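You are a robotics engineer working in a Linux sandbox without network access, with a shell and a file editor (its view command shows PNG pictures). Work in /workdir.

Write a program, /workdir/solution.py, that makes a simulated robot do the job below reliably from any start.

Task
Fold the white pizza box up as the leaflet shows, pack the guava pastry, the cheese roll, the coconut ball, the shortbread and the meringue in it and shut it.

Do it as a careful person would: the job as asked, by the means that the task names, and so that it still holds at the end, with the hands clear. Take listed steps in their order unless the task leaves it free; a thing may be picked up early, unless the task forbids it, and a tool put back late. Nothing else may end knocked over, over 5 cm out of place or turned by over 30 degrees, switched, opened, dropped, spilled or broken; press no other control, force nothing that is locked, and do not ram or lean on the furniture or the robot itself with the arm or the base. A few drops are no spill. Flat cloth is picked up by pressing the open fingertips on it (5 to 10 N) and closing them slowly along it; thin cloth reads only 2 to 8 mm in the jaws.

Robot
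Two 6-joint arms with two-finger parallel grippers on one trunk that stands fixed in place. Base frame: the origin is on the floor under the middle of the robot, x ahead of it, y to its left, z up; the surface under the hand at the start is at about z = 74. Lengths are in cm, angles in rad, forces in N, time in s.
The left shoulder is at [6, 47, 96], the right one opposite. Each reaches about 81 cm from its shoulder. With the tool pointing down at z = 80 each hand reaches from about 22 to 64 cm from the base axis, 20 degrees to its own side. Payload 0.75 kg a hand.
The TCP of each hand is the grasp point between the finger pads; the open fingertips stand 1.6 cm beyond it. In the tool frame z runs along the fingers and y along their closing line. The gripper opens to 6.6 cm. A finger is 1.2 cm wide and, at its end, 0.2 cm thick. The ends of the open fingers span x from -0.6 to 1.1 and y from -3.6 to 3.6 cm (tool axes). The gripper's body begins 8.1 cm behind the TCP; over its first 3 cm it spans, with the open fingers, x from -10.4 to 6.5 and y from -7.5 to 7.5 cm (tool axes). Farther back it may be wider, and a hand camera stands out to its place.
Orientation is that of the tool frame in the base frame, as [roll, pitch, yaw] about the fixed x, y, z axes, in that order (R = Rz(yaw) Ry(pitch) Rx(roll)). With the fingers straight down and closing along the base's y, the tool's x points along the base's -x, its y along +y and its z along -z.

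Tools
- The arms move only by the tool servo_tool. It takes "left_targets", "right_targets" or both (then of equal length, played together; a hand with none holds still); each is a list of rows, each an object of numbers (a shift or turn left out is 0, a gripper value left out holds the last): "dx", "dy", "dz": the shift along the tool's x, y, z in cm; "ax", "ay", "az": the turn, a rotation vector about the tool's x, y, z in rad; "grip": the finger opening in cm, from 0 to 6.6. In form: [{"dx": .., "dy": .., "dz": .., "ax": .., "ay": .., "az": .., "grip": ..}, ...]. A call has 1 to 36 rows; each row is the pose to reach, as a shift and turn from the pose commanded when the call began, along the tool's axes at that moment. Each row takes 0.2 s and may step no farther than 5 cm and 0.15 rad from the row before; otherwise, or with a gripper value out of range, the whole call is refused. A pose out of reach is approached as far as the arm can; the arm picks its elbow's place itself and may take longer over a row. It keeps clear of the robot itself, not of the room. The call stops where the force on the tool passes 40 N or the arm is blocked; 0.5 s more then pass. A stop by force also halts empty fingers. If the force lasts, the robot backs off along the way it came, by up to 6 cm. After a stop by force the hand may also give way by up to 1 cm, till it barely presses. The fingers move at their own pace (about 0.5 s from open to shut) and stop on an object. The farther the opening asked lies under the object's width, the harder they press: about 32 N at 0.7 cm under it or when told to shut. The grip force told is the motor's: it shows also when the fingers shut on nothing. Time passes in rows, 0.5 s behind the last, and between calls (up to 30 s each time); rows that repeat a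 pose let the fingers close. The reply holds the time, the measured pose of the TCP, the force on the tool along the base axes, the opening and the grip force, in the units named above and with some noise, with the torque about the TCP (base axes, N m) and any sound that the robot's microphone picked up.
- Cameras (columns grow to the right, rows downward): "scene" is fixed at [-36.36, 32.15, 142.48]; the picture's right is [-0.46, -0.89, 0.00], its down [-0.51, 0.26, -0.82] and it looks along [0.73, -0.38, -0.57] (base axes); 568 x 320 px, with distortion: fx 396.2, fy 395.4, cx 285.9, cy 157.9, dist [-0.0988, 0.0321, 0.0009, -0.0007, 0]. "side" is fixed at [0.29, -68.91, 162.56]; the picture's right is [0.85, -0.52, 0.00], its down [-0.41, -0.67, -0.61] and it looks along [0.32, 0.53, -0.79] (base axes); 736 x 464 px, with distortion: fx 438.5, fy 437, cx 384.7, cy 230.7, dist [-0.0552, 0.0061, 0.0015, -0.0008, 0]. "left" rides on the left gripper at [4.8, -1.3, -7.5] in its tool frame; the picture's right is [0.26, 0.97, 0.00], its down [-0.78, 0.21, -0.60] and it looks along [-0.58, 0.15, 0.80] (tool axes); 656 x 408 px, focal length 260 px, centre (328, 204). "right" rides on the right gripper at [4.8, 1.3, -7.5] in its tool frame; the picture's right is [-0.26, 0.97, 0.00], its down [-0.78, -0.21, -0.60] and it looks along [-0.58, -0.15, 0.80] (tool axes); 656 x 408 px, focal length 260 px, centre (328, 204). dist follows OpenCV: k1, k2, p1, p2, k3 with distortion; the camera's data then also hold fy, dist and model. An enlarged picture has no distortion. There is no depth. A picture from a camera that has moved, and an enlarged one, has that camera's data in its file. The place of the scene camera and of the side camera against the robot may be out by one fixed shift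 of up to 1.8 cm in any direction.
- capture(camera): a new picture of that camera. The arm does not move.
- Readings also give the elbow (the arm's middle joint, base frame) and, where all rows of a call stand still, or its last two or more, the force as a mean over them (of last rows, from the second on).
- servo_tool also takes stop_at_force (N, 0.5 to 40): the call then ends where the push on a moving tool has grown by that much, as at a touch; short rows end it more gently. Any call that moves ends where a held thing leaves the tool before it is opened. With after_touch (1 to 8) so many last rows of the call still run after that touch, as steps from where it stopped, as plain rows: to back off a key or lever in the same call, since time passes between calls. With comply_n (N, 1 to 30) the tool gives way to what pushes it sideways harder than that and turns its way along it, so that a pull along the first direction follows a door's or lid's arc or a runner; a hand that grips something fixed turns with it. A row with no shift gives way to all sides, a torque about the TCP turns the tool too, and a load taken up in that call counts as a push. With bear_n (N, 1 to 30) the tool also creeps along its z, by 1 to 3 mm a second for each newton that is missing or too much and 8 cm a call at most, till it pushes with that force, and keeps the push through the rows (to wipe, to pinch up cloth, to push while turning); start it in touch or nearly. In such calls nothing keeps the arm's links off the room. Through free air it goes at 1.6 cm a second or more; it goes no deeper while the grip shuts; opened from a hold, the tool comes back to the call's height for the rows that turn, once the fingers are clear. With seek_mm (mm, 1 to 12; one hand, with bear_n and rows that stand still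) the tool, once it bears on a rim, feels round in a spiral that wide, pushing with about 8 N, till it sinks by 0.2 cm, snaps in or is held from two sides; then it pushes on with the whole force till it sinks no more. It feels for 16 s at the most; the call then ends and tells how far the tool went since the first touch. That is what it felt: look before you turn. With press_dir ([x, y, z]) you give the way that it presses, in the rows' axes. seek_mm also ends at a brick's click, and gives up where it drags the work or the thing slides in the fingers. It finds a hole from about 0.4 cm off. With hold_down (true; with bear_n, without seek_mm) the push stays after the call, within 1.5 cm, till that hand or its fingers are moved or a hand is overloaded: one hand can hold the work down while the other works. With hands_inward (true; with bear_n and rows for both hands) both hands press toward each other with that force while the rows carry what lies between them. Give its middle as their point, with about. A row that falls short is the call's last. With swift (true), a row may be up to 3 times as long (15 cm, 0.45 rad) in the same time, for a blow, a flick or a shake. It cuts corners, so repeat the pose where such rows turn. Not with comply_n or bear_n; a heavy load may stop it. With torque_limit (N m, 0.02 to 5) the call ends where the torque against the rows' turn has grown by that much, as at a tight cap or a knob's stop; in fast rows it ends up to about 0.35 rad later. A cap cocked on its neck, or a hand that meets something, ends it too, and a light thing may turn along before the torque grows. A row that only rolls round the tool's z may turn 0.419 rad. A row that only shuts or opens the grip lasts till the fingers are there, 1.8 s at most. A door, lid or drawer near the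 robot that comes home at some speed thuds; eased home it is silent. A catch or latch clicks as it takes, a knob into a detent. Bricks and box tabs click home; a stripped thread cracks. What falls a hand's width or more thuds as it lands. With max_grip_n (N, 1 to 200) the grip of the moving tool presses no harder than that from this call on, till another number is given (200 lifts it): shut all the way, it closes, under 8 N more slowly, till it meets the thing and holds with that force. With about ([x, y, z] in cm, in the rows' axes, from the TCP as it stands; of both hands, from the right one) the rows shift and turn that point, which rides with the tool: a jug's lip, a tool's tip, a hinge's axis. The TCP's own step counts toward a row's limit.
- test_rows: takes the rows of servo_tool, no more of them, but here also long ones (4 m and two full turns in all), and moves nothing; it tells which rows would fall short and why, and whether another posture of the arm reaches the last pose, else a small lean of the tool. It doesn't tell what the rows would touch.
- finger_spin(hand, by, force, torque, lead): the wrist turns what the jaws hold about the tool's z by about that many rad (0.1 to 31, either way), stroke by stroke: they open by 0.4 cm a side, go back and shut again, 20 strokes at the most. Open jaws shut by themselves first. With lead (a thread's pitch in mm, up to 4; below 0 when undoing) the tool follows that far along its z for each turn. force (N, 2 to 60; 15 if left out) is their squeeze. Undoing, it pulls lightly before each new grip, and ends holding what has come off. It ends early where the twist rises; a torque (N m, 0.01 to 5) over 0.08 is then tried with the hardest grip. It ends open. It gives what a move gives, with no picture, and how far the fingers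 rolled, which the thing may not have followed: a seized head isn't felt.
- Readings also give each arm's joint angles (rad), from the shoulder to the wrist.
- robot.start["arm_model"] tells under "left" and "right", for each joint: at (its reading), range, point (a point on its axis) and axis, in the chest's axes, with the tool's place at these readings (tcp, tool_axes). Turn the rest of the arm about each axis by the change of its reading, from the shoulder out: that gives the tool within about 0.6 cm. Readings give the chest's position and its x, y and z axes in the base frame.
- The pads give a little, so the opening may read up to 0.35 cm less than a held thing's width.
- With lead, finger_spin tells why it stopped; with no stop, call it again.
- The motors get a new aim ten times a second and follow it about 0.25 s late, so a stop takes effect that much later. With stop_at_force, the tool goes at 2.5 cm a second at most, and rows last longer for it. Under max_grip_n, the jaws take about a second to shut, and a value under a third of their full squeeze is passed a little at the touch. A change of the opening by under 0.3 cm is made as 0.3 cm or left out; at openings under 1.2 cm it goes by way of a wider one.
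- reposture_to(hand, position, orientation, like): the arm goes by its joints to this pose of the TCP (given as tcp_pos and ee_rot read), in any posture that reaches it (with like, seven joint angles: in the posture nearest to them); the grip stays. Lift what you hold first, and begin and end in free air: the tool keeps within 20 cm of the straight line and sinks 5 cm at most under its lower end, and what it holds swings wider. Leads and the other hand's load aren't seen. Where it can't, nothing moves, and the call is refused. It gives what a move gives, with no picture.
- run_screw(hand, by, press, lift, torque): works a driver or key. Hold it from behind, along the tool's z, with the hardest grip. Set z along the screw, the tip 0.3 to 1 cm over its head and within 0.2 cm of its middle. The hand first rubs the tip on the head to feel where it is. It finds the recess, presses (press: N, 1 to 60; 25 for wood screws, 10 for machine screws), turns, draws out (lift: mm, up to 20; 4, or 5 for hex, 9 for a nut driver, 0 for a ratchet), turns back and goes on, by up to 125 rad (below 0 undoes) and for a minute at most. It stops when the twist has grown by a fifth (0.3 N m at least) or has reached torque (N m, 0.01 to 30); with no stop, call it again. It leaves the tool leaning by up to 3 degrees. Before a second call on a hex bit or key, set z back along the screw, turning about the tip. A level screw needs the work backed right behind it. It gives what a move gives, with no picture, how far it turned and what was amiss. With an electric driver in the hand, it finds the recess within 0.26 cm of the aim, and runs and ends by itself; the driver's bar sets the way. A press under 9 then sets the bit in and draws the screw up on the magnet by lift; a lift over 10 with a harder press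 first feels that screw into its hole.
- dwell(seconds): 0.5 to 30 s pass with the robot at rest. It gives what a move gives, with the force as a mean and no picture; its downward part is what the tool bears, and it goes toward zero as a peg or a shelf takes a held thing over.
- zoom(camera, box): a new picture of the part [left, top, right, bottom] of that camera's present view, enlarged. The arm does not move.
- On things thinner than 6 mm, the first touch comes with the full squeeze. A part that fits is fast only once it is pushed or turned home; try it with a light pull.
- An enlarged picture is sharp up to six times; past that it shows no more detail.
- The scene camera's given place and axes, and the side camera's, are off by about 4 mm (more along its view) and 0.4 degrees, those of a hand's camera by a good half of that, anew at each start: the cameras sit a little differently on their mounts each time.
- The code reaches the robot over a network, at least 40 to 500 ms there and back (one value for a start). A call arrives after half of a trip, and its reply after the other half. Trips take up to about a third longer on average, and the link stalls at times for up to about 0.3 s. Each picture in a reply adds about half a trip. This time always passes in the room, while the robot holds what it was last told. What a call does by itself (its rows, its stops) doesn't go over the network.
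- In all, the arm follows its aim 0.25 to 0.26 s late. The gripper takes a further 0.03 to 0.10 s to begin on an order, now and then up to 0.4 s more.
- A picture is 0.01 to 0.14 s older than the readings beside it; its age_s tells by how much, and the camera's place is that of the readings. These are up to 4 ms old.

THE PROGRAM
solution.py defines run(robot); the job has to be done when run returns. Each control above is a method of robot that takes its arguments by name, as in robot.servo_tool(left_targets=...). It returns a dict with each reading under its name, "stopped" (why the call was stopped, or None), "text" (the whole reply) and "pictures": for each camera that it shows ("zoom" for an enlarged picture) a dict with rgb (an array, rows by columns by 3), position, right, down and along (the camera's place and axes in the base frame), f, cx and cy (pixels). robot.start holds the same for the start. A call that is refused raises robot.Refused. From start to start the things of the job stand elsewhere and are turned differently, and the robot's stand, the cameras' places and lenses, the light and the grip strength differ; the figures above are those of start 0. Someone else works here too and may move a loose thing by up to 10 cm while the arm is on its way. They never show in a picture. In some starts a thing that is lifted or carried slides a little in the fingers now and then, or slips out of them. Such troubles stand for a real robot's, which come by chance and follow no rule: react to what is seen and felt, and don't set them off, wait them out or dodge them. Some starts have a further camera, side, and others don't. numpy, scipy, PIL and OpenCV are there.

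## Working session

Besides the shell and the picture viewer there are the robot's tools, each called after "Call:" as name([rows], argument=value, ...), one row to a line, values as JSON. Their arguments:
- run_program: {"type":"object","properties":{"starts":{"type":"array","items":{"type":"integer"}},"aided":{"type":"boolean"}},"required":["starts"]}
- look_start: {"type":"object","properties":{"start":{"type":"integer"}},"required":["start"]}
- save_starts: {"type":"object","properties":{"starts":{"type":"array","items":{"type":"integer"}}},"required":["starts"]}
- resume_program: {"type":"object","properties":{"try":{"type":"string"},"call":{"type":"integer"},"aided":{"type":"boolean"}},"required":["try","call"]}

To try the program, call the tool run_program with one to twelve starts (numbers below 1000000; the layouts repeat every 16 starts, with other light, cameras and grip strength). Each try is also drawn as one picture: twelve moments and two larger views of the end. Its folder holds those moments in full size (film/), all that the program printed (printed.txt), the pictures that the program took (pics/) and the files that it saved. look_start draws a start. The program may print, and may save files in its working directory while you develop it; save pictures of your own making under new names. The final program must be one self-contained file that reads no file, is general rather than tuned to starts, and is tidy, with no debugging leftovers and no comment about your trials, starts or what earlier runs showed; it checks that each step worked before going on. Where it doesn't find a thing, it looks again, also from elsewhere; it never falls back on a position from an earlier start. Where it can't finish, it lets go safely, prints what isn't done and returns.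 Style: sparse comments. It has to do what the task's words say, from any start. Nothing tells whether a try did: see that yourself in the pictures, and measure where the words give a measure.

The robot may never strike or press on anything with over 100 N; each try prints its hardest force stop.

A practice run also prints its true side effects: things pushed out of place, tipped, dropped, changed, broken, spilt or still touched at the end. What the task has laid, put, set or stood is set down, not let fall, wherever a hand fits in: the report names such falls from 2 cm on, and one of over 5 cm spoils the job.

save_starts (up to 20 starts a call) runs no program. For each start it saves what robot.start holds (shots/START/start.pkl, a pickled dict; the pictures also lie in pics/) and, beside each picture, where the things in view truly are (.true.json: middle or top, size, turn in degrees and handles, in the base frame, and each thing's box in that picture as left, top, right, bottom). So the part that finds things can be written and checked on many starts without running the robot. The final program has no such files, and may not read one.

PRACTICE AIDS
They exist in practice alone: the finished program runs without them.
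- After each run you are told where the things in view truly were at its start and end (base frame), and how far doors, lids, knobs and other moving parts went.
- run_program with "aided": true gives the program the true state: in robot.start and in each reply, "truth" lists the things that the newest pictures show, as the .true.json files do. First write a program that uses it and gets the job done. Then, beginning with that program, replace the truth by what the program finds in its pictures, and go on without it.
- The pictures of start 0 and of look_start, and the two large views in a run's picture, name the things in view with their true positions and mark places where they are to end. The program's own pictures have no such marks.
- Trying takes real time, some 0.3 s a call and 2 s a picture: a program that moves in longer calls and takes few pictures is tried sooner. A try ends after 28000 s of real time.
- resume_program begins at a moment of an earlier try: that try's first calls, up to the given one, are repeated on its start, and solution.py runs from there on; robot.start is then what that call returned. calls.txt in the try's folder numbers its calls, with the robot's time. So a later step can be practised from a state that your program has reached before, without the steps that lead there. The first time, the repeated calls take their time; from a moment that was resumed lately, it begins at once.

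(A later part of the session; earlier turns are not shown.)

```bash
cd /workdir; cp -r dev bak/dev_1935
cat dev/tracing.py dev/job.py; grep -n "truth" dev/{model,arm,paint,rig,scene,hands,fold,roll,lid,pastry,pack,job}.py
```

```text
from dbg import *
import dbg
def traced(cls):
    class T(cls):
        def note(s,tag,side='right'): dbg._state(s,tag,side); s.keep()
        def note_seen(s,side,seen):
            T={t['name']:t for t in s.reply.get('truth',[])}; b=tbox(s.reply.get('truth',[])); o=s.x[BOX][:2]-b[0][:2] if b else getattr(s,'o',np.zeros(2)); s.o=o
            log(f'   spot {side[0]} #{s.robot.n}',' | '.join(f'{n[:3]}{"*"*(n in s.packed)} ({p[0]:.1f} {p[1]:.1f} {np.degrees(p[2]):.0f}) m{p[3]:.2f}'+(' e(%.1f %.1f)'%tuple(p[:2]-o-T[n]['centre'][:2]) if n in T else '') for n,p in seen.items()))
        def keep(s):
            if isinstance(s.robot,Counted):
                d={k:v for k,v in s.__dict__.items() if k not in('robot','seen','reply','shots')}
                pickle.dump((s.robot.n,d),open(f'ck_{s.robot.n}.pkl','wb'))
        def best_fit(s,views,guesses,*a,**k):
            view=views[-1]; side=view.side; x0=s.x.copy(); P0=s.P.copy(); ok=super().best_fit(views,guesses,*a,**k); f=s.seen[1]; tr=s.reply.get('truth',[]); b=tbox(tr); tf=tfolds(tr)
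            if f:
                fo=dict(zip(FOLDS,f['x'][FOLD])); e=f['x'][BOX]-b[0] if b else np.zeros(3)
                log(f'   {"ok" if ok else "NO"} {side[0]} #{s.robot.n} n{f["count"]} s{f["share"]:.2f} u{f["surprise"]:.0f} at({f["x"][BOX][0]:.1f} {f["x"][BOX][1]:.1f} {np.degrees(f["x"][BOX][2]):.1f}) off({e[0]:.1f} {e[1]:.1f} {np.degrees(e[2]):.1f})',' '.join(f'{k}={v:.0f}'+(f'!{tf[k]:.0f}' if k in tf and abs(tf[k]-v)>3 else '') for k,v in fo.items() if abs(v-x0[FOLD][FOLDS.index(k)])>1.5 or f['before'][FOLD,FOLD][FOLDS.index(k)].max()>20 or abs(tf.get(k,v)-v)>3))
            else: log('   NO fit')
            pickle.dump(dict(side=side,rgb=cv2.imencode('.jpg',view.rgb,[cv2.IMWRITE_JPEG_QUALITY,97])[1],K=view.K,x=x0,P=P0,q=view.q,w=s.arms[side].opening,truth=tr,guesses=guesses[:40],fixed=set(s.fixed),load=s.load,more=[(cv2.imencode('.jpg',v.rgb,[cv2.IMWRITE_JPEG_QUALITY,97])[1],v.q) for v in views[:-1]],args=(a,k)),open(f'look_{s.robot.n}.pkl','wb'))
            return ok
    return T
def guard(f):
    import traceback; t=time.time(); log('begin',time.strftime('%T'))
    try: f()
    except (Exception,Timeout): log(traceback.format_exc()[-900:])
    log('end',time.strftime('%T'),round(time.time()-t),'cpu',round(time.process_time()))
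from pack import *


class Job(Packer):
    def fold_sides(self):
        for name in SIDES:
            self.crease(name, 78)

    def fold_ears(self):
        for name in ('fear+', 'bear+', 'bear-', 'fear-'):
            self.tuck_ear(name)
            if name[0] == 'f':
                self.press_ear(name)

    def fold_front(self):
        self.crease('top', 73)
        if self.folds['inner'] > self.folds['top']:
            self.crease('top', 80)
        self.crease('front', 39)

    def fold_lid(self):
        for name in ('wing-', 'wing+'):
            self.crease(name, 86, 2)
        self.crease('flap', 71)
        for name in ('bear+', 'bear-'):
            self.press_ear(name)

    def retreat(self):
        """Put down what is held, and bring both hands up and away from the box."""
        if self.load:
            self.put_back()
        for side in ('left', 'right'):
            if self.arms[side].pose()[2, 3] < TABLE + 9:
                self.back_off(side, 7, WIDE if side == 'right' else None)
            self.park(side)

    def work(self):
        """Do the steps in turn, each again after a fresh look if it fails. Gives what is not done."""
        steps = [('finding the box', self.survey), ('folding the sides up', self.fold_sides),
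                 ('folding the ears in', self.fold_ears), ('raising the front wall', self.fold_front),
                 ('rolling the front wall in', self.roll_in), ('creasing the wings and the flap', self.fold_lid),
                 ('raising the lid', self.raise_lid), ('packing the pastries', self.pack), ('shutting the lid', self.shut_lid)]
        troubles = (Unfinished, OutOfReach, self.robot.Refused)
        failures = 0
        while steps and failures < 3:
            try:
                if failures:
                    self.retreat()
                    self.overview()
                steps[0][1]()
                self.note('DONE ' + steps[0][0])
                steps, failures = steps[1:], 0
            except troubles as trouble:
                print(f'{steps[0][0]}: {trouble}')
                self.note(f'TROUBLE {steps[0][0]}: {trouble!r}')
                failures += 1
        try:
            self.retreat()
        except troubles as trouble:
            print(f'clearing the hands: {trouble}')
        return [name for name, _ in steps]


def run(robot):
    left = Job(robot).work()
    print('Not done: ' + ', '.join(left) if left else 'The box is folded, packed and shut.')
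```

Call:
run_program(starts=[80,81,83,84,86,87,88,89,91,93,94,95], aided=true)

```text
start 80: the program ran to its end; ended at 1347 s after 535 calls; force stops 0; side effects: none; picture: runs/059_start80/film.png
truly, at the start (base frame, cm): white pizza box middle [34.7, -21.6, 74.1], turned 157.0 degrees; guava pastry middle [41.7, 31.8, 75.4], turned 167.0 degrees; white pizza box inside top [34.6, -21.8, 74.3], turned 157.0 degrees; cheese roll middle [33.4, 33.5, 75.5], turned 167.0 degrees; coconut ball middle [39.1, 23.5, 75.8], turned 162.0 degrees; shortbread middle [30.2, 23.1, 75.3], turned 162.0 degrees; meringue middle [36.6, 15.2, 75.9], turned 164.0 degrees; white pizza box wall top middle [40.6, -8.0, 74.1], turned to -0.0 degrees (shut 90.0, open 0.0); white pizza box inner wall middle [41.7, -5.6, 74.1], turned to 0.0 degrees (shut 90.0, open 0.0); white pizza box front wall middle [39.5, -10.5, 74.1], turned to -0.0 degrees (shut 90.0, open 0.0); white pizza box right front ear middle [27.1, -5.0, 74.1], turned to -0.0 degrees (shut 90.0, open 0.0); white pizza box right side middle [22.3, -16.2, 74.1], turned to 0.0 degrees (shut 90.0, open 0.0); baking sheet middle [35.1, 24.7, 74.4], turned 163.0 degrees; white pizza box left front ear middle [52.0, -15.8, 74.1], turned to -0.0 degrees (shut 90.0, open 0.0); white pizza box left side middle [47.1, -27.0, 74.1], turned to 0.0 degrees (shut 90.0, open 0.0); leaflet middle [67.2, -11.3, 87.3], turned -77.0 degrees
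truly, at the end (base frame, cm): white pizza box middle [32.3, -9.5, 74.1], turned -178.0 degrees; guava pastry middle [32.2, -12.3, 75.3], turned -176.0 degrees; cheese roll middle [25.2, -5.8, 75.4], turned 92.0 degrees; coconut ball middle [37.5, -4.5, 75.7], turned 164.0 degrees; shortbread middle [32.0, -7.0, 75.2], turned 164.0 degrees; meringue middle [25.6, -14.0, 75.8], turned -69.0 degrees; baking sheet middle [35.1, 24.7, 74.4], turned 163.0 degrees; white pizza box wall top middle [31.9, -0.1, 78.9], turned to 92.7 degrees (shut 90.0, open 0.0); white pizza box front wall middle [31.9, 0.2, 76.6], turned to 89.5 degrees (shut 90.0, open 0.0); white pizza box inner wall middle [31.9, -0.5, 76.6], turned to 87.8 degrees (shut 90.0, open 0.0); white pizza box lid flap middle [31.9, -0.9, 76.3], turned to 83.7 degrees (shut 90.0, open 0.0); white pizza box left front ear middle [40.1, 0.2, 76.6], turned to 89.6 degrees (shut 90.0, open 0.0); white pizza box back wall middle [32.6, -19.2, 76.6], turned to 87.5 degrees (shut 90.0, open 0.0); white pizza box right back ear middle [24.2, -19.1, 76.6], turned to 89.7 degrees (shut 90.0, open 0.0); white pizza box left back ear middle [41.1, -18.5, 76.6], turned to 89.7 degrees (shut 90.0, open 0.0); white pizza box lid middle [32.3, -10.2, 78.6], turned to 94.5 degrees (shut 90.0, open 0.0)
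truly, parts that move: white pizza box wall top turns from 90 (shut) to 0 (open) degrees: -0 at the start, -0 to 149.6 on the way, 92.7 at the end; white pizza box inner wall turns from 90 (shut) to 0 (open) degrees: 0 at the start, -0.2 to 108.9 on the way, 87.8 at the end; white pizza box front wall turns from 90 (shut) to 0 (open) degrees: -0 at the start, -0.2 to 91.6 on the way, 89.5 at the end; white pizza box right front ear turns from 90 (shut) to 0 (open) degrees: -0 at the start, -13.1 to 149 on the way, 89.6 at the end; white pizza box right side turns from 90 (shut) to 0 (open) degrees: 0 at the start, 0 to 140.8 on the way, 89.6 at the end; white pizza box left front ear turns from 90 (shut) to 0 (open) degrees: -0 at the start, -30.3 to 145.3 on the way, 89.6 at the end; white pizza box left side turns from 90 (shut) to 0 (open) degrees: 0 at the start, 0 to 145.1 on the way, 89.6 at the end; white pizza box back wall turns from 90 (shut) to 0 (open) degrees: -0 at the start, -0.4 to 90.5 on the way, 87.5 at the end

start 81: the program ran to its end; ended at 1120 s after 460 calls; force stops 1, the hardest at 40 N; side effects: none; picture: runs/059_start81/film.png
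truly, at the start (base frame, cm): white pizza box middle [35.5, -13.8, 74.1], turned 169.0 degrees; guava pastry middle [63.7, 12.5, 75.4], turned 73.0 degrees; white pizza box inside top [35.5, -14.0, 74.3], turned 169.0 degrees; cheese roll middle [65.9, 20.7, 75.5], turned 73.0 degrees; coconut ball middle [55.6, 15.6, 75.8], turned 69.0 degrees; shortbread middle [55.8, 24.5, 75.3], turned 68.0 degrees; meringue middle [47.5, 18.7, 75.9], turned 70.0 degrees; white pizza box right side middle [22.2, -11.2, 74.1], turned to 0.0 degrees (shut 90.0, open 0.0); white pizza box right front ear middle [24.6, 0.8, 74.1], turned to -0.0 degrees (shut 90.0, open 0.0); white pizza box front wall middle [37.9, -2.0, 74.1], turned to -0.0 degrees (shut 90.0, open 0.0); white pizza box wall top middle [38.4, 0.7, 74.1], turned to -0.0 degrees (shut 90.0, open 0.0); white pizza box inner wall middle [38.9, 3.4, 74.1], turned to 0.0 degrees (shut 90.0, open 0.0); white pizza box right back ear middle [19.9, -23.0, 74.1], turned to 0.0 degrees (shut 90.0, open 0.0); white pizza box back wall middle [33.2, -25.6, 74.1], turned to -0.0 degrees (shut 90.0, open 0.0); white pizza box left side middle [48.8, -16.4, 74.1], turned to 0.0 degrees (shut 90.0, open 0.0); white pizza box left front ear middle [51.2, -4.4, 74.1], turned to -0.0 degrees (shut 90.0, open 0.0)
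truly, at the end (base frame, cm): white pizza box middle [31.8, -11.0, 74.1], turned -180.0 degrees; guava pastry middle [31.6, -14.9, 75.3], turned 1.0 degrees; white pizza box inside top [31.8, -11.2, 74.3], turned -180.0 degrees; cheese roll middle [31.7, -7.2, 75.4], turned 1.0 degrees; coconut ball middle [38.8, -14.9, 75.7], turned 68.0 degrees; shortbread middle [25.5, -8.7, 75.2], turned 68.0 degrees; meringue middle [37.4, -6.2, 75.8], turned 65.0 degrees; white pizza box wall top middle [31.8, -1.7, 79.0], turned to 83.0 degrees (shut 90.0, open 0.0); white pizza box front wall middle [31.8, -1.3, 76.6], turned to 89.4 degrees (shut 90.0, open 0.0); white pizza box back wall middle [31.9, -20.8, 76.6], turned to 88.0 degrees (shut 90.0, open 0.0); white pizza box inner wall middle [31.8, -2.1, 76.7], turned to 96.1 degrees (shut 90.0, open 0.0); baking sheet middle [57.1, 19.5, 74.4], turned 69.0 degrees; white pizza box right back ear middle [23.4, -20.4, 76.6], turned to 89.8 degrees (shut 90.0, open 0.0); white pizza box right front ear middle [23.5, -1.7, 76.6], turned to 89.6 degrees (shut 90.0, open 0.0); white pizza box lid flap middle [31.8, -2.5, 76.3], turned to 85.7 degrees (shut 90.0, open 0.0); white pizza box left front ear middle [40.0, -1.6, 76.6], turned to 89.6 degrees (shut 90.0, open 0.0)
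truly, parts that move: white pizza box right side turns from 90 (shut) to 0 (open) degrees: 0 at the start, 0 to 142.1 on the way, 89.5 at the end; white pizza box right front ear turns from 90 (shut) to 0 (open) degrees: -0 at the start, -16.5 to 148.7 on the way, 89.6 at the end; white pizza box front wall turns from 90 (shut) to 0 (open) degrees: -0 at the start, -0.2 to 91.5 on the way, 89.4 at the end; white pizza box wall top turns from 90 (shut) to 0 (open) degrees: -0 at the start, -0 to 150.5 on the way, 83 at the end; white pizza box inner wall turns from 90 (shut) to 0 (open) degrees: 0 at the start, -0.1 to 109.5 on the way, 96.1 at the end; white pizza box right back ear turns from 90 (shut) to 0 (open) degrees: 0 at the start, -16.4 to 172 on the way, 89.8 at the end; white pizza box back wall turns from 90 (shut) to 0 (open) degrees: -0 at the start, -0.4 to 90.5 on the way, 88 at the end; white pizza box left side turns from 90 (shut) to 0 (open) degrees: 0 at the start, 0 to 144.3 on the way, 89.5 at the end

start 83: the program ran to its end; ended at 1435 s after 561 calls; force stops 0; side effects: pastry box back is still touched; picture: runs/059_start83/film.png
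truly, at the start (base frame, cm): white pizza box middle [34.3, -25.3, 74.1], turned -166.0 degrees; guava pastry middle [36.3, 13.4, 75.4], turned -40.0 degrees; white pizza box inside top [34.3, -25.4, 74.3], turned -166.0 degrees; cheese roll middle [42.9, 8.1, 75.5], turned -40.0 degrees; coconut ball middle [42.4, 19.6, 75.8], turned -45.0 degrees; shortbread middle [50.5, 15.9, 75.3], turned -45.0 degrees; meringue middle [48.5, 25.8, 75.9], turned -43.0 degrees; white pizza box front wall middle [31.4, -13.5, 74.1], turned to -0.0 degrees (shut 90.0, open 0.0); white pizza box wall top middle [30.7, -10.9, 74.1], turned to -0.0 degrees (shut 90.0, open 0.0); white pizza box inner wall middle [30.1, -8.3, 74.1], turned to 0.0 degrees (shut 90.0, open 0.0); white pizza box left front ear middle [44.5, -10.1, 74.1], turned to -0.0 degrees (shut 90.0, open 0.0); white pizza box right front ear middle [18.2, -16.6, 74.1], turned to -0.0 degrees (shut 90.0, open 0.0); white pizza box left side middle [47.4, -22.0, 74.1], turned to 0.0 degrees (shut 90.0, open 0.0); baking sheet middle [45.4, 16.7, 74.4], turned -44.0 degrees; white pizza box right side middle [21.1, -28.5, 74.1], turned to 0.0 degrees (shut 90.0, open 0.0); white pizza box back wall middle [37.1, -37.0, 74.1], turned to -0.0 degrees (shut 90.0, open 0.0)
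truly, at the end (base frame, cm): white pizza box middle [31.1, -6.1, 74.2], turned 162.0 degrees; baking sheet middle [45.4, 17.0, 74.4], turned -44.0 degrees; white pizza box wall top middle [33.9, 2.8, 78.9], turned to 95.1 degrees (shut 90.0, open 0.0); white pizza box front wall middle [34.0, 3.1, 76.6], turned to 89.4 degrees (shut 90.0, open 0.0); white pizza box inner wall middle [33.8, 2.5, 76.5], turned to 84.0 degrees (shut 90.0, open 0.0); white pizza box lid flap middle [33.7, 2.0, 76.9], turned to 86.8 degrees (shut 90.0, open 0.0); white pizza box left front ear middle [41.8, 0.3, 76.6], turned to 89.6 degrees (shut 90.0, open 0.0); white pizza box left back ear middle [36.3, -17.6, 76.6], turned to 89.4 degrees (shut 90.0, open 0.0); white pizza box right side middle [20.5, -2.7, 76.6], turned to 90.0 degrees (shut 90.0, open 0.0); white pizza box right lid wing middle [20.9, -3.2, 77.0], turned to 93.0 degrees (shut 90.0, open 0.0); white pizza box lid middle [30.9, -6.8, 78.9], turned to 92.7 degrees (shut 90.0, open 0.0); white pizza box back wall middle [28.1, -15.4, 76.6], turned to 87.4 degrees (shut 90.0, open 0.0)
truly, parts that move: white pizza box front wall turns from 90 (shut) to 0 (open) degrees: -0 at the start, -0.2 to 93.9 on the way, 89.4 at the end; white pizza box wall top turns from 90 (shut) to 0 (open) degrees: -0 at the start, -0 to 153.4 on the way, 95.1 at the end; white pizza box inner wall turns from 90 (shut) to 0 (open) degrees: 0 at the start, -0.1 to 97.8 on the way, 84 at the end; white pizza box left front ear turns from 90 (shut) to 0 (open) degrees: -0 at the start, -38.1 to 144.8 on the way, 89.6 at the end; white pizza box right front ear turns from 90 (shut) to 0 (open) degrees: -0 at the start, -19.5 to 147.7 on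 the way, 89.6 at the end; white pizza box left side turns from 90 (shut) to 0 (open) degrees: 0 at the start, 0 to 146.9 on the way, 89.8 at the end; white pizza box right side turns from 90 (shut) to 0 (open) degrees: 0 at the start, 0 to 143.5 on the way, 90 at the end; white pizza box back wall turns from 90 (shut) to 0 (open) degrees: -0 at the start, -0.3 to 90.5 on the way, 87.4 at the end
shutting the lid: the box is not to be seen
shutting the lid: the right hand is blocked
shutting the lid: the right hand is blocked

start 84: the program ran to its end; ended at 1218 s after 487 calls; force stops 0; side effects: none; picture: runs/059_start84/film.png
truly, at the start (base frame, cm): white pizza box middle [43.6, -21.5, 74.1], turned 156.0 degrees; guava pastry middle [42.4, 24.2, 75.4], turned -165.0 degrees; white pizza box inside top [43.5, -21.7, 74.3], turned 156.0 degrees; cheese roll middle [34.3, 21.8, 75.5], turned -165.0 degrees; coconut ball middle [44.0, 15.6, 75.8], turned -170.0 degrees; shortbread middle [36.3, 11.1, 75.3], turned -171.0 degrees; meringue middle [45.5, 7.0, 75.9], turned -168.0 degrees; baking sheet middle [39.9, 14.8, 74.4], turned -170.0 degrees; white pizza box right side middle [31.2, -16.0, 74.1], turned to 0.0 degrees (shut 90.0, open 0.0); white pizza box right front ear middle [36.1, -4.8, 74.1], turned to -0.0 degrees (shut 90.0, open 0.0); white pizza box front wall middle [48.5, -10.4, 74.1], turned to -0.0 degrees (shut 90.0, open 0.0); white pizza box wall top middle [49.6, -7.9, 74.1], turned to -0.0 degrees (shut 90.0, open 0.0); white pizza box right back ear middle [26.4, -27.0, 74.1], turned to 0.0 degrees (shut 90.0, open 0.0); white pizza box inner wall middle [50.7, -5.5, 74.1], turned to 0.0 degrees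 (shut 90.0, open 0.0); white pizza box back wall middle [38.7, -32.6, 74.1], turned to -0.0 degrees (shut 90.0, open 0.0); white pizza box left side middle [56.0, -27.0, 74.1], turned to 0.0 degrees (shut 90.0, open 0.0)
truly, at the end (base frame, cm): white pizza box middle [32.4, -11.9, 74.1], turned -178.0 degrees; guava pastry middle [26.5, -8.6, 75.3], turned 152.0 degrees; white pizza box inside top [32.4, -12.1, 74.3], turned -178.0 degrees; cheese roll middle [32.1, -8.2, 75.4], turned -162.0 degrees; coconut ball middle [25.5, -13.8, 75.7], turned 172.0 degrees; shortbread middle [32.6, -16.4, 75.2], turned 169.0 degrees; meringue middle [37.6, -7.9, 75.8], turned -174.0 degrees; baking sheet middle [39.5, 15.6, 74.4], turned -171.0 degrees; white pizza box back wall middle [32.7, -21.7, 76.6], turned to 87.9 degrees (shut 90.0, open 0.0); white pizza box wall top middle [32.1, -2.6, 79.0], turned to 82.7 degrees (shut 90.0, open 0.0); white pizza box right back ear middle [24.2, -21.5, 76.6], turned to 90.7 degrees (shut 90.0, open 0.0); white pizza box left back ear middle [41.2, -20.9, 76.6], turned to 89.8 degrees (shut 90.0, open 0.0); white pizza box front wall middle [32.0, -2.2, 76.6], turned to 89.4 degrees (shut 90.0, open 0.0); white pizza box inner wall middle [32.1, -2.9, 76.7], turned to 96.4 degrees (shut 90.0, open 0.0); white pizza box right front ear middle [23.8, -2.9, 76.6], turned to 89.6 degrees (shut 90.0, open 0.0); white pizza box lid flap middle [32.1, -3.4, 76.3], turned to 85.6 degrees (shut 90.0, open 0.0)
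truly, parts that move: white pizza box right side turns from 90 (shut) to 0 (open) degrees: 0 at the start, 0 to 142.5 on the way, 89.6 at the end; white pizza box right front ear turns from 90 (shut) to 0 (open) degrees: -0 at the start, -17 to 149.6 on the way, 89.6 at the end; white pizza box front wall turns from 90 (shut) to 0 (open) degrees: -0 at the start, -0.2 to 92.8 on the way, 89.4 at the end; white pizza box wall top turns from 90 (shut) to 0 (open) degrees: -0 at the start, -0 to 150.7 on the way, 82.7 at the end; white pizza box right back ear turns from 90 (shut) to 0 (open) degrees: 0 at the start, -17 to 172 on the way, 90.7 at the end; white pizza box inner wall turns from 90 (shut) to 0 (open) degrees: 0 at the start, -0.2 to 109.4 on the way, 96.4 at the end; white pizza box back wall turns from 90 (shut) to 0 (open) degrees: -0 at the start, -0.5 to 90.5 on the way, 87.9 at the end; white pizza box left side turns from 90 (shut) to 0 (open) degrees: 0 at the start, 0 to 142.5 on the way, 89.5 at the end

start 86: the program ran to its end; ended at 1427 s after 567 calls; force stops 3, the hardest at 40 N; side effects: sweet cheese broken; picture: runs/059_start86/film.png
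truly, at the start (base frame, cm): white pizza box middle [39.6, -26.8, 74.1], turned -178.0 degrees; guava pastry middle [58.7, 1.4, 75.4], turned 97.0 degrees; white pizza box inside top [39.6, -27.0, 74.3], turned -178.0 degrees; cheese roll middle [57.5, 9.8, 75.5], turned 97.0 degrees; coconut ball middle [50.1, 1.1, 75.8], turned 92.0 degrees; shortbread middle [46.7, 9.3, 75.3], turned 92.0 degrees; meringue middle [41.4, 0.7, 75.9], turned 94.0 degrees; white pizza box right side middle [26.1, -27.4, 74.1], turned to 0.0 degrees (shut 90.0, open 0.0); white pizza box back wall middle [40.1, -38.9, 74.1], turned to -0.0 degrees (shut 90.0, open 0.0); white pizza box front wall middle [39.1, -14.7, 74.1], turned to -0.0 degrees (shut 90.0, open 0.0); white pizza box right back ear middle [26.6, -39.4, 74.1], turned to 0.0 degrees (shut 90.0, open 0.0); white pizza box wall top middle [39.0, -12.0, 74.1], turned to -0.0 degrees (shut 90.0, open 0.0); white pizza box right front ear middle [25.6, -15.1, 74.1], turned to -0.0 degrees (shut 90.0, open 0.0); white pizza box left side middle [53.2, -26.2, 74.1], turned to 0.0 degrees (shut 90.0, open 0.0); white pizza box inner wall middle [38.9, -9.3, 74.1], turned to 0.0 degrees (shut 90.0, open 0.0); white pizza box left back ear middle [53.7, -38.2, 74.1], turned to 0.0 degrees (shut 90.0, open 0.0)
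truly, at the end (base frame, cm): white pizza box middle [32.4, -15.2, 74.1], turned -179.0 degrees; guava pastry middle [32.2, -17.6, 75.3], turned 106.0 degrees; white pizza box inside top [32.4, -15.4, 74.3], turned -179.0 degrees; cheese roll middle [32.0, -11.4, 75.4], turned 1.0 degrees; coconut ball middle [26.9, -12.2, 76.1], turned -105.0 degrees; shortbread middle [26.5, -19.4, 75.2], turned -113.0 degrees; meringue middle [38.9, -19.1, 75.8], turned 70.0 degrees; white pizza box back wall middle [32.6, -25.0, 76.6], turned to 87.6 degrees (shut 90.0, open 0.0); white pizza box right back ear middle [24.1, -24.7, 76.6], turned to 90.0 degrees (shut 90.0, open 0.0); white pizza box left back ear middle [41.0, -24.4, 76.6], turned to 90.8 degrees (shut 90.0, open 0.0); baking sheet middle [49.9, 5.3, 74.4], turned 92.0 degrees; white pizza box lid middle [32.4, -15.9, 78.6], turned to 94.3 degrees (shut 90.0, open 0.0); white pizza box wall top middle [32.2, -5.9, 78.9], turned to 94.4 degrees (shut 90.0, open 0.0); white pizza box front wall middle [32.2, -5.5, 76.6], turned to 89.4 degrees (shut 90.0, open 0.0); white pizza box inner wall middle [32.2, -6.2, 76.5], turned to 84.7 degrees (shut 90.0, open 0.0); white pizza box right lid wing middle [21.8, -15.8, 76.7], turned to 93.6 degrees (shut 90.0, open 0.0)
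truly, parts that move: white pizza box right side turns from 90 (shut) to 0 (open) degrees: 0 at the start, 0 to 142.8 on the way, 89.7 at the end; white pizza box back wall turns from 90 (shut) to 0 (open) degrees: -0 at the start, -0.2 to 90.5 on the way, 87.6 at the end; white pizza box front wall turns from 90 (shut) to 0 (open) degrees: -0 at the start, -0.2 to 91.3 on the way, 89.4 at the end; white pizza box right back ear turns from 90 (shut) to 0 (open) degrees: 0 at the start, -17.9 to 171.4 on the way, 90 at the end; white pizza box wall top turns from 90 (shut) to 0 (open) degrees: -0 at the start, -0 to 152.4 on the way, 94.4 at the end; white pizza box right front ear turns from 90 (shut) to 0 (open) degrees: -0 at the start, -17.9 to 150.2 on the way, 89.6 at the end; white pizza box left side turns from 90 (shut) to 0 (open) degrees: 0 at the start, 0 to 143.7 on the way, 89.7 at the end; white pizza box inner wall turns from 90 (shut) to 0 (open) degrees: 0 at the start, -0.2 to 108.4 on the way, 84.7 at the end

start 87: the program ran to its end; ended at 1147 s after 455 calls; force stops 2, the hardest at 40 N; side effects: none; picture: runs/059_start87/film.png
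truly, at the start (base frame, cm): white pizza box middle [36.3, -27.1, 74.1], turned 166.0 degrees; guava pastry middle [47.1, 19.9, 75.4], turned -130.0 degrees; white pizza box inside top [36.2, -27.3, 74.3], turned 166.0 degrees; cheese roll middle [41.9, 13.3, 75.5], turned -130.0 degrees; coconut ball middle [53.4, 13.9, 75.8], turned -135.0 degrees; shortbread middle [49.7, 5.7, 75.3], turned -135.0 degrees; meringue middle [59.6, 7.8, 75.9], turned -133.0 degrees; baking sheet middle [50.4, 10.8, 74.4], turned -134.0 degrees; white pizza box right front ear middle [26.1, -12.0, 74.1], turned to -0.0 degrees (shut 90.0, open 0.0); white pizza box front wall middle [39.2, -15.4, 74.1], turned to -0.0 degrees (shut 90.0, open 0.0); white pizza box wall top middle [39.8, -12.7, 74.1], turned to -0.0 degrees (shut 90.0, open 0.0); white pizza box right side middle [23.1, -23.8, 74.1], turned to 0.0 degrees (shut 90.0, open 0.0); white pizza box inner wall middle [40.5, -10.1, 74.1], turned to 0.0 degrees (shut 90.0, open 0.0); white pizza box left front ear middle [52.4, -18.5, 74.1], turned to -0.0 degrees (shut 90.0, open 0.0); white pizza box right back ear middle [20.2, -35.5, 74.1], turned to 0.0 degrees (shut 90.0, open 0.0); white pizza box back wall middle [33.4, -38.8, 74.1], turned to -0.0 degrees (shut 90.0, open 0.0)
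truly, at the end (base frame, cm): white pizza box middle [32.0, -10.0, 74.1], turned 180.0 degrees; guava pastry middle [30.5, -6.7, 76.3], turned -107.0 degrees; white pizza box inside top [32.0, -10.1, 74.3], turned 180.0 degrees; cheese roll middle [25.6, -6.3, 75.4], turned -89.0 degrees; coconut ball middle [25.6, -13.4, 75.7], turned -135.0 degrees; shortbread middle [36.8, -6.2, 75.2], turned -130.0 degrees; meringue middle [32.0, -14.2, 75.8], turned -150.0 degrees; white pizza box wall top middle [32.0, -0.6, 79.0], turned to 82.9 degrees (shut 90.0, open 0.0); white pizza box front wall middle [32.0, -0.3, 76.6], turned to 89.4 degrees (shut 90.0, open 0.0); baking sheet middle [50.4, 10.8, 74.4], turned -134.0 degrees; white pizza box inner wall middle [32.0, -1.0, 76.7], turned to 96.2 degrees (shut 90.0, open 0.0); white pizza box lid flap middle [32.0, -1.4, 76.5], turned to 86.7 degrees (shut 90.0, open 0.0); white pizza box right front ear middle [23.8, -0.6, 76.6], turned to 89.6 degrees (shut 90.0, open 0.0); white pizza box left front ear middle [40.3, -0.6, 76.6], turned to 89.6 degrees (shut 90.0, open 0.0); white pizza box back wall middle [32.0, -19.7, 76.6], turned to 88.2 degrees (shut 90.0, open 0.0); white pizza box right back ear middle [23.5, -19.2, 76.6], turned to 90.6 degrees (shut 90.0, open 0.0)
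truly, parts that move: white pizza box right front ear turns from 90 (shut) to 0 (open) degrees: -0 at the start, -15.4 to 148.8 on the way, 89.6 at the end; white pizza box front wall turns from 90 (shut) to 0 (open) degrees: -0 at the start, -0.2 to 91.4 on the way, 89.4 at the end; white pizza box wall top turns from 90 (shut) to 0 (open) degrees: -0 at the start, -0 to 149 on the way, 82.9 at the end; white pizza box right side turns from 90 (shut) to 0 (open) degrees: 0 at the start, 0 to 141 on the way, 89.5 at the end; white pizza box inner wall turns from 90 (shut) to 0 (open) degrees: 0 at the start, -0.2 to 110.4 on the way, 96.2 at the end; white pizza box left front ear turns from 90 (shut) to 0 (open) degrees: -0 at the start, -19.5 to 145.3 on the way, 89.6 at the end; white pizza box right back ear turns from 90 (shut) to 0 (open) degrees: 0 at the start, -15.4 to 172 on the way, 90.6 at the end; white pizza box back wall turns from 90 (shut) to 0 (open) degrees: -0 at the start, -0.5 to 90.5 on the way, 88.2 at the end

start 88: the program ran to its end; ended at 1248 s after 486 calls; force stops 2, the hardest at 40 N; side effects: none; picture: runs/059_start88/film.png
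truly, at the start (base frame, cm): white pizza box middle [43.4, -13.2, 74.1], turned -178.0 degrees; guava pastry middle [43.5, 31.8, 75.4], turned 164.0 degrees; white pizza box inside top [43.4, -13.4, 74.3], turned -178.0 degrees; cheese roll middle [35.3, 33.9, 75.5], turned 164.0 degrees; coconut ball middle [40.5, 23.6, 75.8], turned 159.0 degrees; shortbread middle [31.5, 23.7, 75.3], turned 159.0 degrees; meringue middle [37.4, 15.5, 75.9], turned 161.0 degrees; white pizza box right front ear middle [29.4, -1.5, 74.1], turned to -0.0 degrees (shut 90.0, open 0.0); white pizza box right side middle [29.9, -13.7, 74.1], turned to 0.0 degrees (shut 90.0, open 0.0); white pizza box front wall middle [43.0, -1.2, 74.1], turned to -0.0 degrees (shut 90.0, open 0.0); baking sheet middle [36.5, 25.1, 74.4], turned 159.0 degrees; white pizza box wall top middle [42.9, 1.6, 74.1], turned to -0.0 degrees (shut 90.0, open 0.0); white pizza box inner wall middle [42.8, 4.3, 74.1], turned to 0.0 degrees (shut 90.0, open 0.0); white pizza box right back ear middle [30.3, -25.7, 74.1], turned to 0.0 degrees (shut 90.0, open 0.0); white pizza box back wall middle [43.9, -25.3, 74.1], turned to -0.0 degrees (shut 90.0, open 0.0); white pizza box left front ear middle [56.5, -0.5, 74.1], turned to -0.0 degrees (shut 90.0, open 0.0)
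truly, at the end (base frame, cm): white pizza box middle [32.5, -9.3, 74.1], turned 180.0 degrees; guava pastry middle [25.8, -5.2, 75.3], turned -180.0 degrees; white pizza box inside top [32.5, -9.5, 74.3], turned 180.0 degrees; cheese roll middle [32.5, -5.1, 75.4], turned 90.0 degrees; coconut ball middle [39.0, -5.9, 75.7], turned 162.0 degrees; shortbread middle [26.7, -13.1, 75.2], turned 160.0 degrees; meringue middle [32.5, -12.5, 75.8], turned -175.0 degrees; baking sheet middle [36.5, 25.1, 74.4], turned 159.0 degrees; white pizza box wall top middle [32.5, 0.1, 79.0], turned to 83.0 degrees (shut 90.0, open 0.0); white pizza box front wall middle [32.5, 0.4, 76.6], turned to 89.4 degrees (shut 90.0, open 0.0); white pizza box inner wall middle [32.5, -0.3, 76.7], turned to 96.1 degrees (shut 90.0, open 0.0); white pizza box right front ear middle [24.2, 0.0, 76.6], turned to 89.6 degrees (shut 90.0, open 0.0); white pizza box lid flap middle [32.5, -0.8, 76.3], turned to 85.8 degrees (shut 90.0, open 0.0); white pizza box left front ear middle [40.7, 0.0, 76.6], turned to 89.6 degrees (shut 90.0, open 0.0); white pizza box back wall middle [32.5, -19.0, 76.6], turned to 88.0 degrees (shut 90.0, open 0.0); white pizza box right back ear middle [24.0, -18.6, 76.6], turned to 89.4 degrees (shut 90.0, open 0.0)
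truly, parts that move: white pizza box right front ear turns from 90 (shut) to 0 (open) degrees: -0 at the start, -11.7 to 150.2 on the way, 89.6 at the end; white pizza box right side turns from 90 (shut) to 0 (open) degrees: 0 at the start, 0 to 140.2 on the way, 89.5 at the end; white pizza box front wall turns from 90 (shut) to 0 (open) degrees: -0 at the start, -0.2 to 90.6 on the way, 89.4 at the end; white pizza box wall top turns from 90 (shut) to 0 (open) degrees: -0 at the start, -0 to 149.8 on the way, 83 at the end; white pizza box inner wall turns from 90 (shut) to 0 (open) degrees: 0 at the start, -0.6 to 109.3 on the way, 96.1 at the end; white pizza box right back ear turns from 90 (shut) to 0 (open) degrees: 0 at the start, -11.7 to 171.1 on the way, 89.4 at the end; white pizza box back wall turns from 90 (shut) to 0 (open) degrees: -0 at the start, -0.3 to 88 on the way, 88 at the end; white pizza box left front ear turns from 90 (shut) to 0 (open) degrees: -0 at the start, -20.6 to 145.8 on the way, 89.6 at the end

start 89: the program ran to its end; ended at 1494 s after 544 calls; force stops 6, the hardest at 40 N; side effects: none; picture: runs/059_start89/film.png
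truly, at the start (base frame, cm): white pizza box middle [30.7, -36.4, 74.1], turned -170.0 degrees; guava pastry middle [37.7, 17.0, 75.4], turned -92.0 degrees; white pizza box inside top [30.7, -36.6, 74.3], turned -170.0 degrees; cheese roll middle [37.7, 8.5, 75.5], turned -92.0 degrees; coconut ball middle [46.4, 16.0, 75.8], turned -97.0 degrees; shortbread middle [48.5, 7.4, 75.3], turned -97.0 degrees; meringue middle [55.1, 15.1, 75.9], turned -95.0 degrees; white pizza box left front ear middle [41.8, -21.9, 74.1], turned to -0.0 degrees (shut 90.0, open 0.0); baking sheet middle [46.0, 11.9, 74.4], turned -96.0 degrees; white pizza box left side middle [44.0, -34.0, 74.1], turned to 0.0 degrees (shut 90.0, open 0.0); white pizza box front wall middle [28.5, -24.5, 74.1], turned to -0.0 degrees (shut 90.0, open 0.0); white pizza box wall top middle [28.0, -21.8, 74.1], turned to -0.0 degrees (shut 90.0, open 0.0); white pizza box inner wall middle [27.5, -19.2, 74.1], turned to 0.0 degrees (shut 90.0, open 0.0); white pizza box left back ear middle [46.2, -45.8, 74.1], turned to 0.0 degrees (shut 90.0, open 0.0); white pizza box back wall middle [32.8, -48.3, 74.1], turned to -0.0 degrees (shut 90.0, open 0.0); leaflet middle [67.4, -42.9, 87.3], turned -81.0 degrees
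truly, at the end (base frame, cm): white pizza box middle [32.4, -10.4, 74.1], turned -177.0 degrees; guava pastry middle [32.5, -14.2, 75.3], turned -72.0 degrees; white pizza box inside top [32.4, -10.6, 74.3], turned -177.0 degrees; cheese roll middle [25.6, -7.1, 75.4], turned -87.0 degrees; coconut ball middle [26.6, -15.8, 75.7], turned -98.0 degrees; shortbread middle [37.0, -6.4, 75.2], turned -98.0 degrees; meringue middle [31.4, -8.4, 75.8], turned -92.0 degrees; baking sheet middle [46.0, 11.9, 74.4], turned -96.0 degrees; white pizza box wall top middle [31.9, -1.1, 79.0], turned to 82.2 degrees (shut 90.0, open 0.0); white pizza box front wall middle [31.8, -0.8, 76.6], turned to 89.5 degrees (shut 90.0, open 0.0); white pizza box inner wall middle [31.9, -1.5, 76.7], turned to 96.9 degrees (shut 90.0, open 0.0); white pizza box back wall middle [33.0, -20.1, 76.6], turned to 88.4 degrees (shut 90.0, open 0.0); white pizza box lid flap middle [31.9, -1.9, 76.3], turned to 86.3 degrees (shut 90.0, open 0.0); white pizza box left front ear middle [40.1, -0.6, 76.6], turned to 89.6 degrees (shut 90.0, open 0.0); white pizza box right back ear middle [24.5, -20.2, 76.6], turned to 90.3 degrees (shut 90.0, open 0.0); white pizza box left back ear middle [41.4, -19.2, 76.6], turned to 90.3 degrees (shut 90.0, open 0.0)
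truly, parts that move: white pizza box left front ear turns from 90 (shut) to 0 (open) degrees: -0 at the start, -16.9 to 144.6 on the way, 89.6 at the end; white pizza box left side turns from 90 (shut) to 0 (open) degrees: 0 at the start, 0 to 142.4 on the way, 89.5 at the end; white pizza box front wall turns from 90 (shut) to 0 (open) degrees: -0 at the start, -0.3 to 92 on the way, 89.5 at the end; white pizza box wall top turns from 90 (shut) to 0 (open) degrees: -0 at the start, -0 to 149.1 on the way, 82.2 at the end; white pizza box inner wall turns from 90 (shut) to 0 (open) degrees: 0 at the start, -0.3 to 100.6 on the way, 96.9 at the end; white pizza box left back ear turns from 90 (shut) to 0 (open) degrees: 0 at the start, -16.8 to 171.5 on the way, 90.3 at the end; white pizza box back wall turns from 90 (shut) to 0 (open) degrees: -0 at the start, -0.5 to 90.6 on the way, 88.4 at the end; white pizza box lid turns from 90 (shut) to 0 (open) degrees: 0 at the start, -0.9 to 93.6 on the way, 93.6 at the end

start 91: the program ran to its end; ended at 1151 s after 460 calls; force stops 3, the hardest at 40 N; side effects: none; picture: runs/059_start91/film.png
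truly, at the start (base frame, cm): white pizza box middle [42.0, -26.5, 74.1], turned 168.0 degrees; guava pastry middle [40.4, 18.2, 75.4], turned -109.0 degrees; white pizza box inside top [42.0, -26.6, 74.3], turned 168.0 degrees; cheese roll middle [37.8, 10.2, 75.5], turned -109.0 degrees; coconut ball middle [48.4, 14.8, 75.8], turned -114.0 degrees; shortbread middle [47.8, 5.9, 75.3], turned -114.0 degrees; meringue middle [56.3, 11.3, 75.9], turned -112.0 degrees; baking sheet middle [46.7, 10.9, 74.4], turned -113.0 degrees; white pizza box right side middle [28.7, -23.8, 74.1], turned to 0.0 degrees (shut 90.0, open 0.0); white pizza box front wall middle [44.5, -14.6, 74.1], turned to -0.0 degrees (shut 90.0, open 0.0); white pizza box wall top middle [45.0, -12.0, 74.1], turned to -0.0 degrees (shut 90.0, open 0.0); white pizza box right front ear middle [31.2, -11.8, 74.1], turned to -0.0 degrees (shut 90.0, open 0.0); white pizza box back wall middle [39.6, -38.3, 74.1], turned to -0.0 degrees (shut 90.0, open 0.0); white pizza box inner wall middle [45.5, -9.3, 74.1], turned to 0.0 degrees (shut 90.0, open 0.0); white pizza box right back ear middle [26.3, -35.5, 74.1], turned to 0.0 degrees (shut 90.0, open 0.0); white pizza box left side middle [55.3, -29.2, 74.1], turned to 0.0 degrees (shut 90.0, open 0.0)
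truly, at the end (base frame, cm): white pizza box middle [32.4, -9.5, 74.1], turned -180.0 degrees; guava pastry middle [32.4, -13.4, 75.3], turned -90.0 degrees; white pizza box inside top [32.4, -9.7, 74.3], turned -180.0 degrees; cheese roll middle [32.3, -5.9, 75.4], turned -179.0 degrees; coconut ball middle [26.0, -12.8, 75.7], turned -113.0 degrees; shortbread middle [25.9, -7.4, 75.2], turned -115.0 degrees; meringue middle [38.0, -5.8, 75.8], turned -117.0 degrees; baking sheet middle [46.7, 10.9, 74.4], turned -113.0 degrees; white pizza box wall top middle [32.3, -0.1, 79.0], turned to 83.2 degrees (shut 90.0, open 0.0); white pizza box front wall middle [32.3, 0.2, 76.6], turned to 89.4 degrees (shut 90.0, open 0.0); white pizza box inner wall middle [32.3, -0.5, 76.7], turned to 95.9 degrees (shut 90.0, open 0.0); white pizza box right front ear middle [24.1, -0.2, 76.6], turned to 89.6 degrees (shut 90.0, open 0.0); white pizza box lid flap middle [32.3, -0.9, 76.3], turned to 86.3 degrees (shut 90.0, open 0.0); white pizza box left front ear middle [40.6, -0.1, 76.6], turned to 89.6 degrees (shut 90.0, open 0.0); white pizza box back wall middle [32.5, -19.2, 76.6], turned to 88.4 degrees (shut 90.0, open 0.0); white pizza box right back ear middle [24.0, -18.8, 76.6], turned to 90.8 degrees (shut 90.0, open 0.0)
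truly, parts that move: white pizza box right side turns from 90 (shut) to 0 (open) degrees: 0 at the start, 0 to 142 on the way, 89.5 at the end; white pizza box front wall turns from 90 (shut) to 0 (open) degrees: -0 at the start, -0.2 to 91.7 on the way, 89.4 at the end; white pizza box wall top turns from 90 (shut) to 0 (open) degrees: -0 at the start, -0 to 151.7 on the way, 83.2 at the end; white pizza box right front ear turns from 90 (shut) to 0 (open) degrees: -0 at the start, -16 to 149 on the way, 89.6 at the end; white pizza box back wall turns from 90 (shut) to 0 (open) degrees: -0 at the start, -0.2 to 90.4 on the way, 88.4 at the end; white pizza box inner wall turns from 90 (shut) to 0 (open) degrees: 0 at the start, -0.1 to 105.1 on the way, 95.9 at the end; white pizza box right back ear turns from 90 (shut) to 0 (open) degrees: 0 at the start, -15.9 to 172 on the way, 90.8 at the end; white pizza box left side turns from 90 (shut) to 0 (open) degrees: 0 at the start, 0 to 142.3 on the way, 89.5 at the end

start 93: the program ran to its end; ended at 1481 s after 586 calls; force stops 3, the hardest at 40 N; side effects: none; picture: runs/059_start93/film.png
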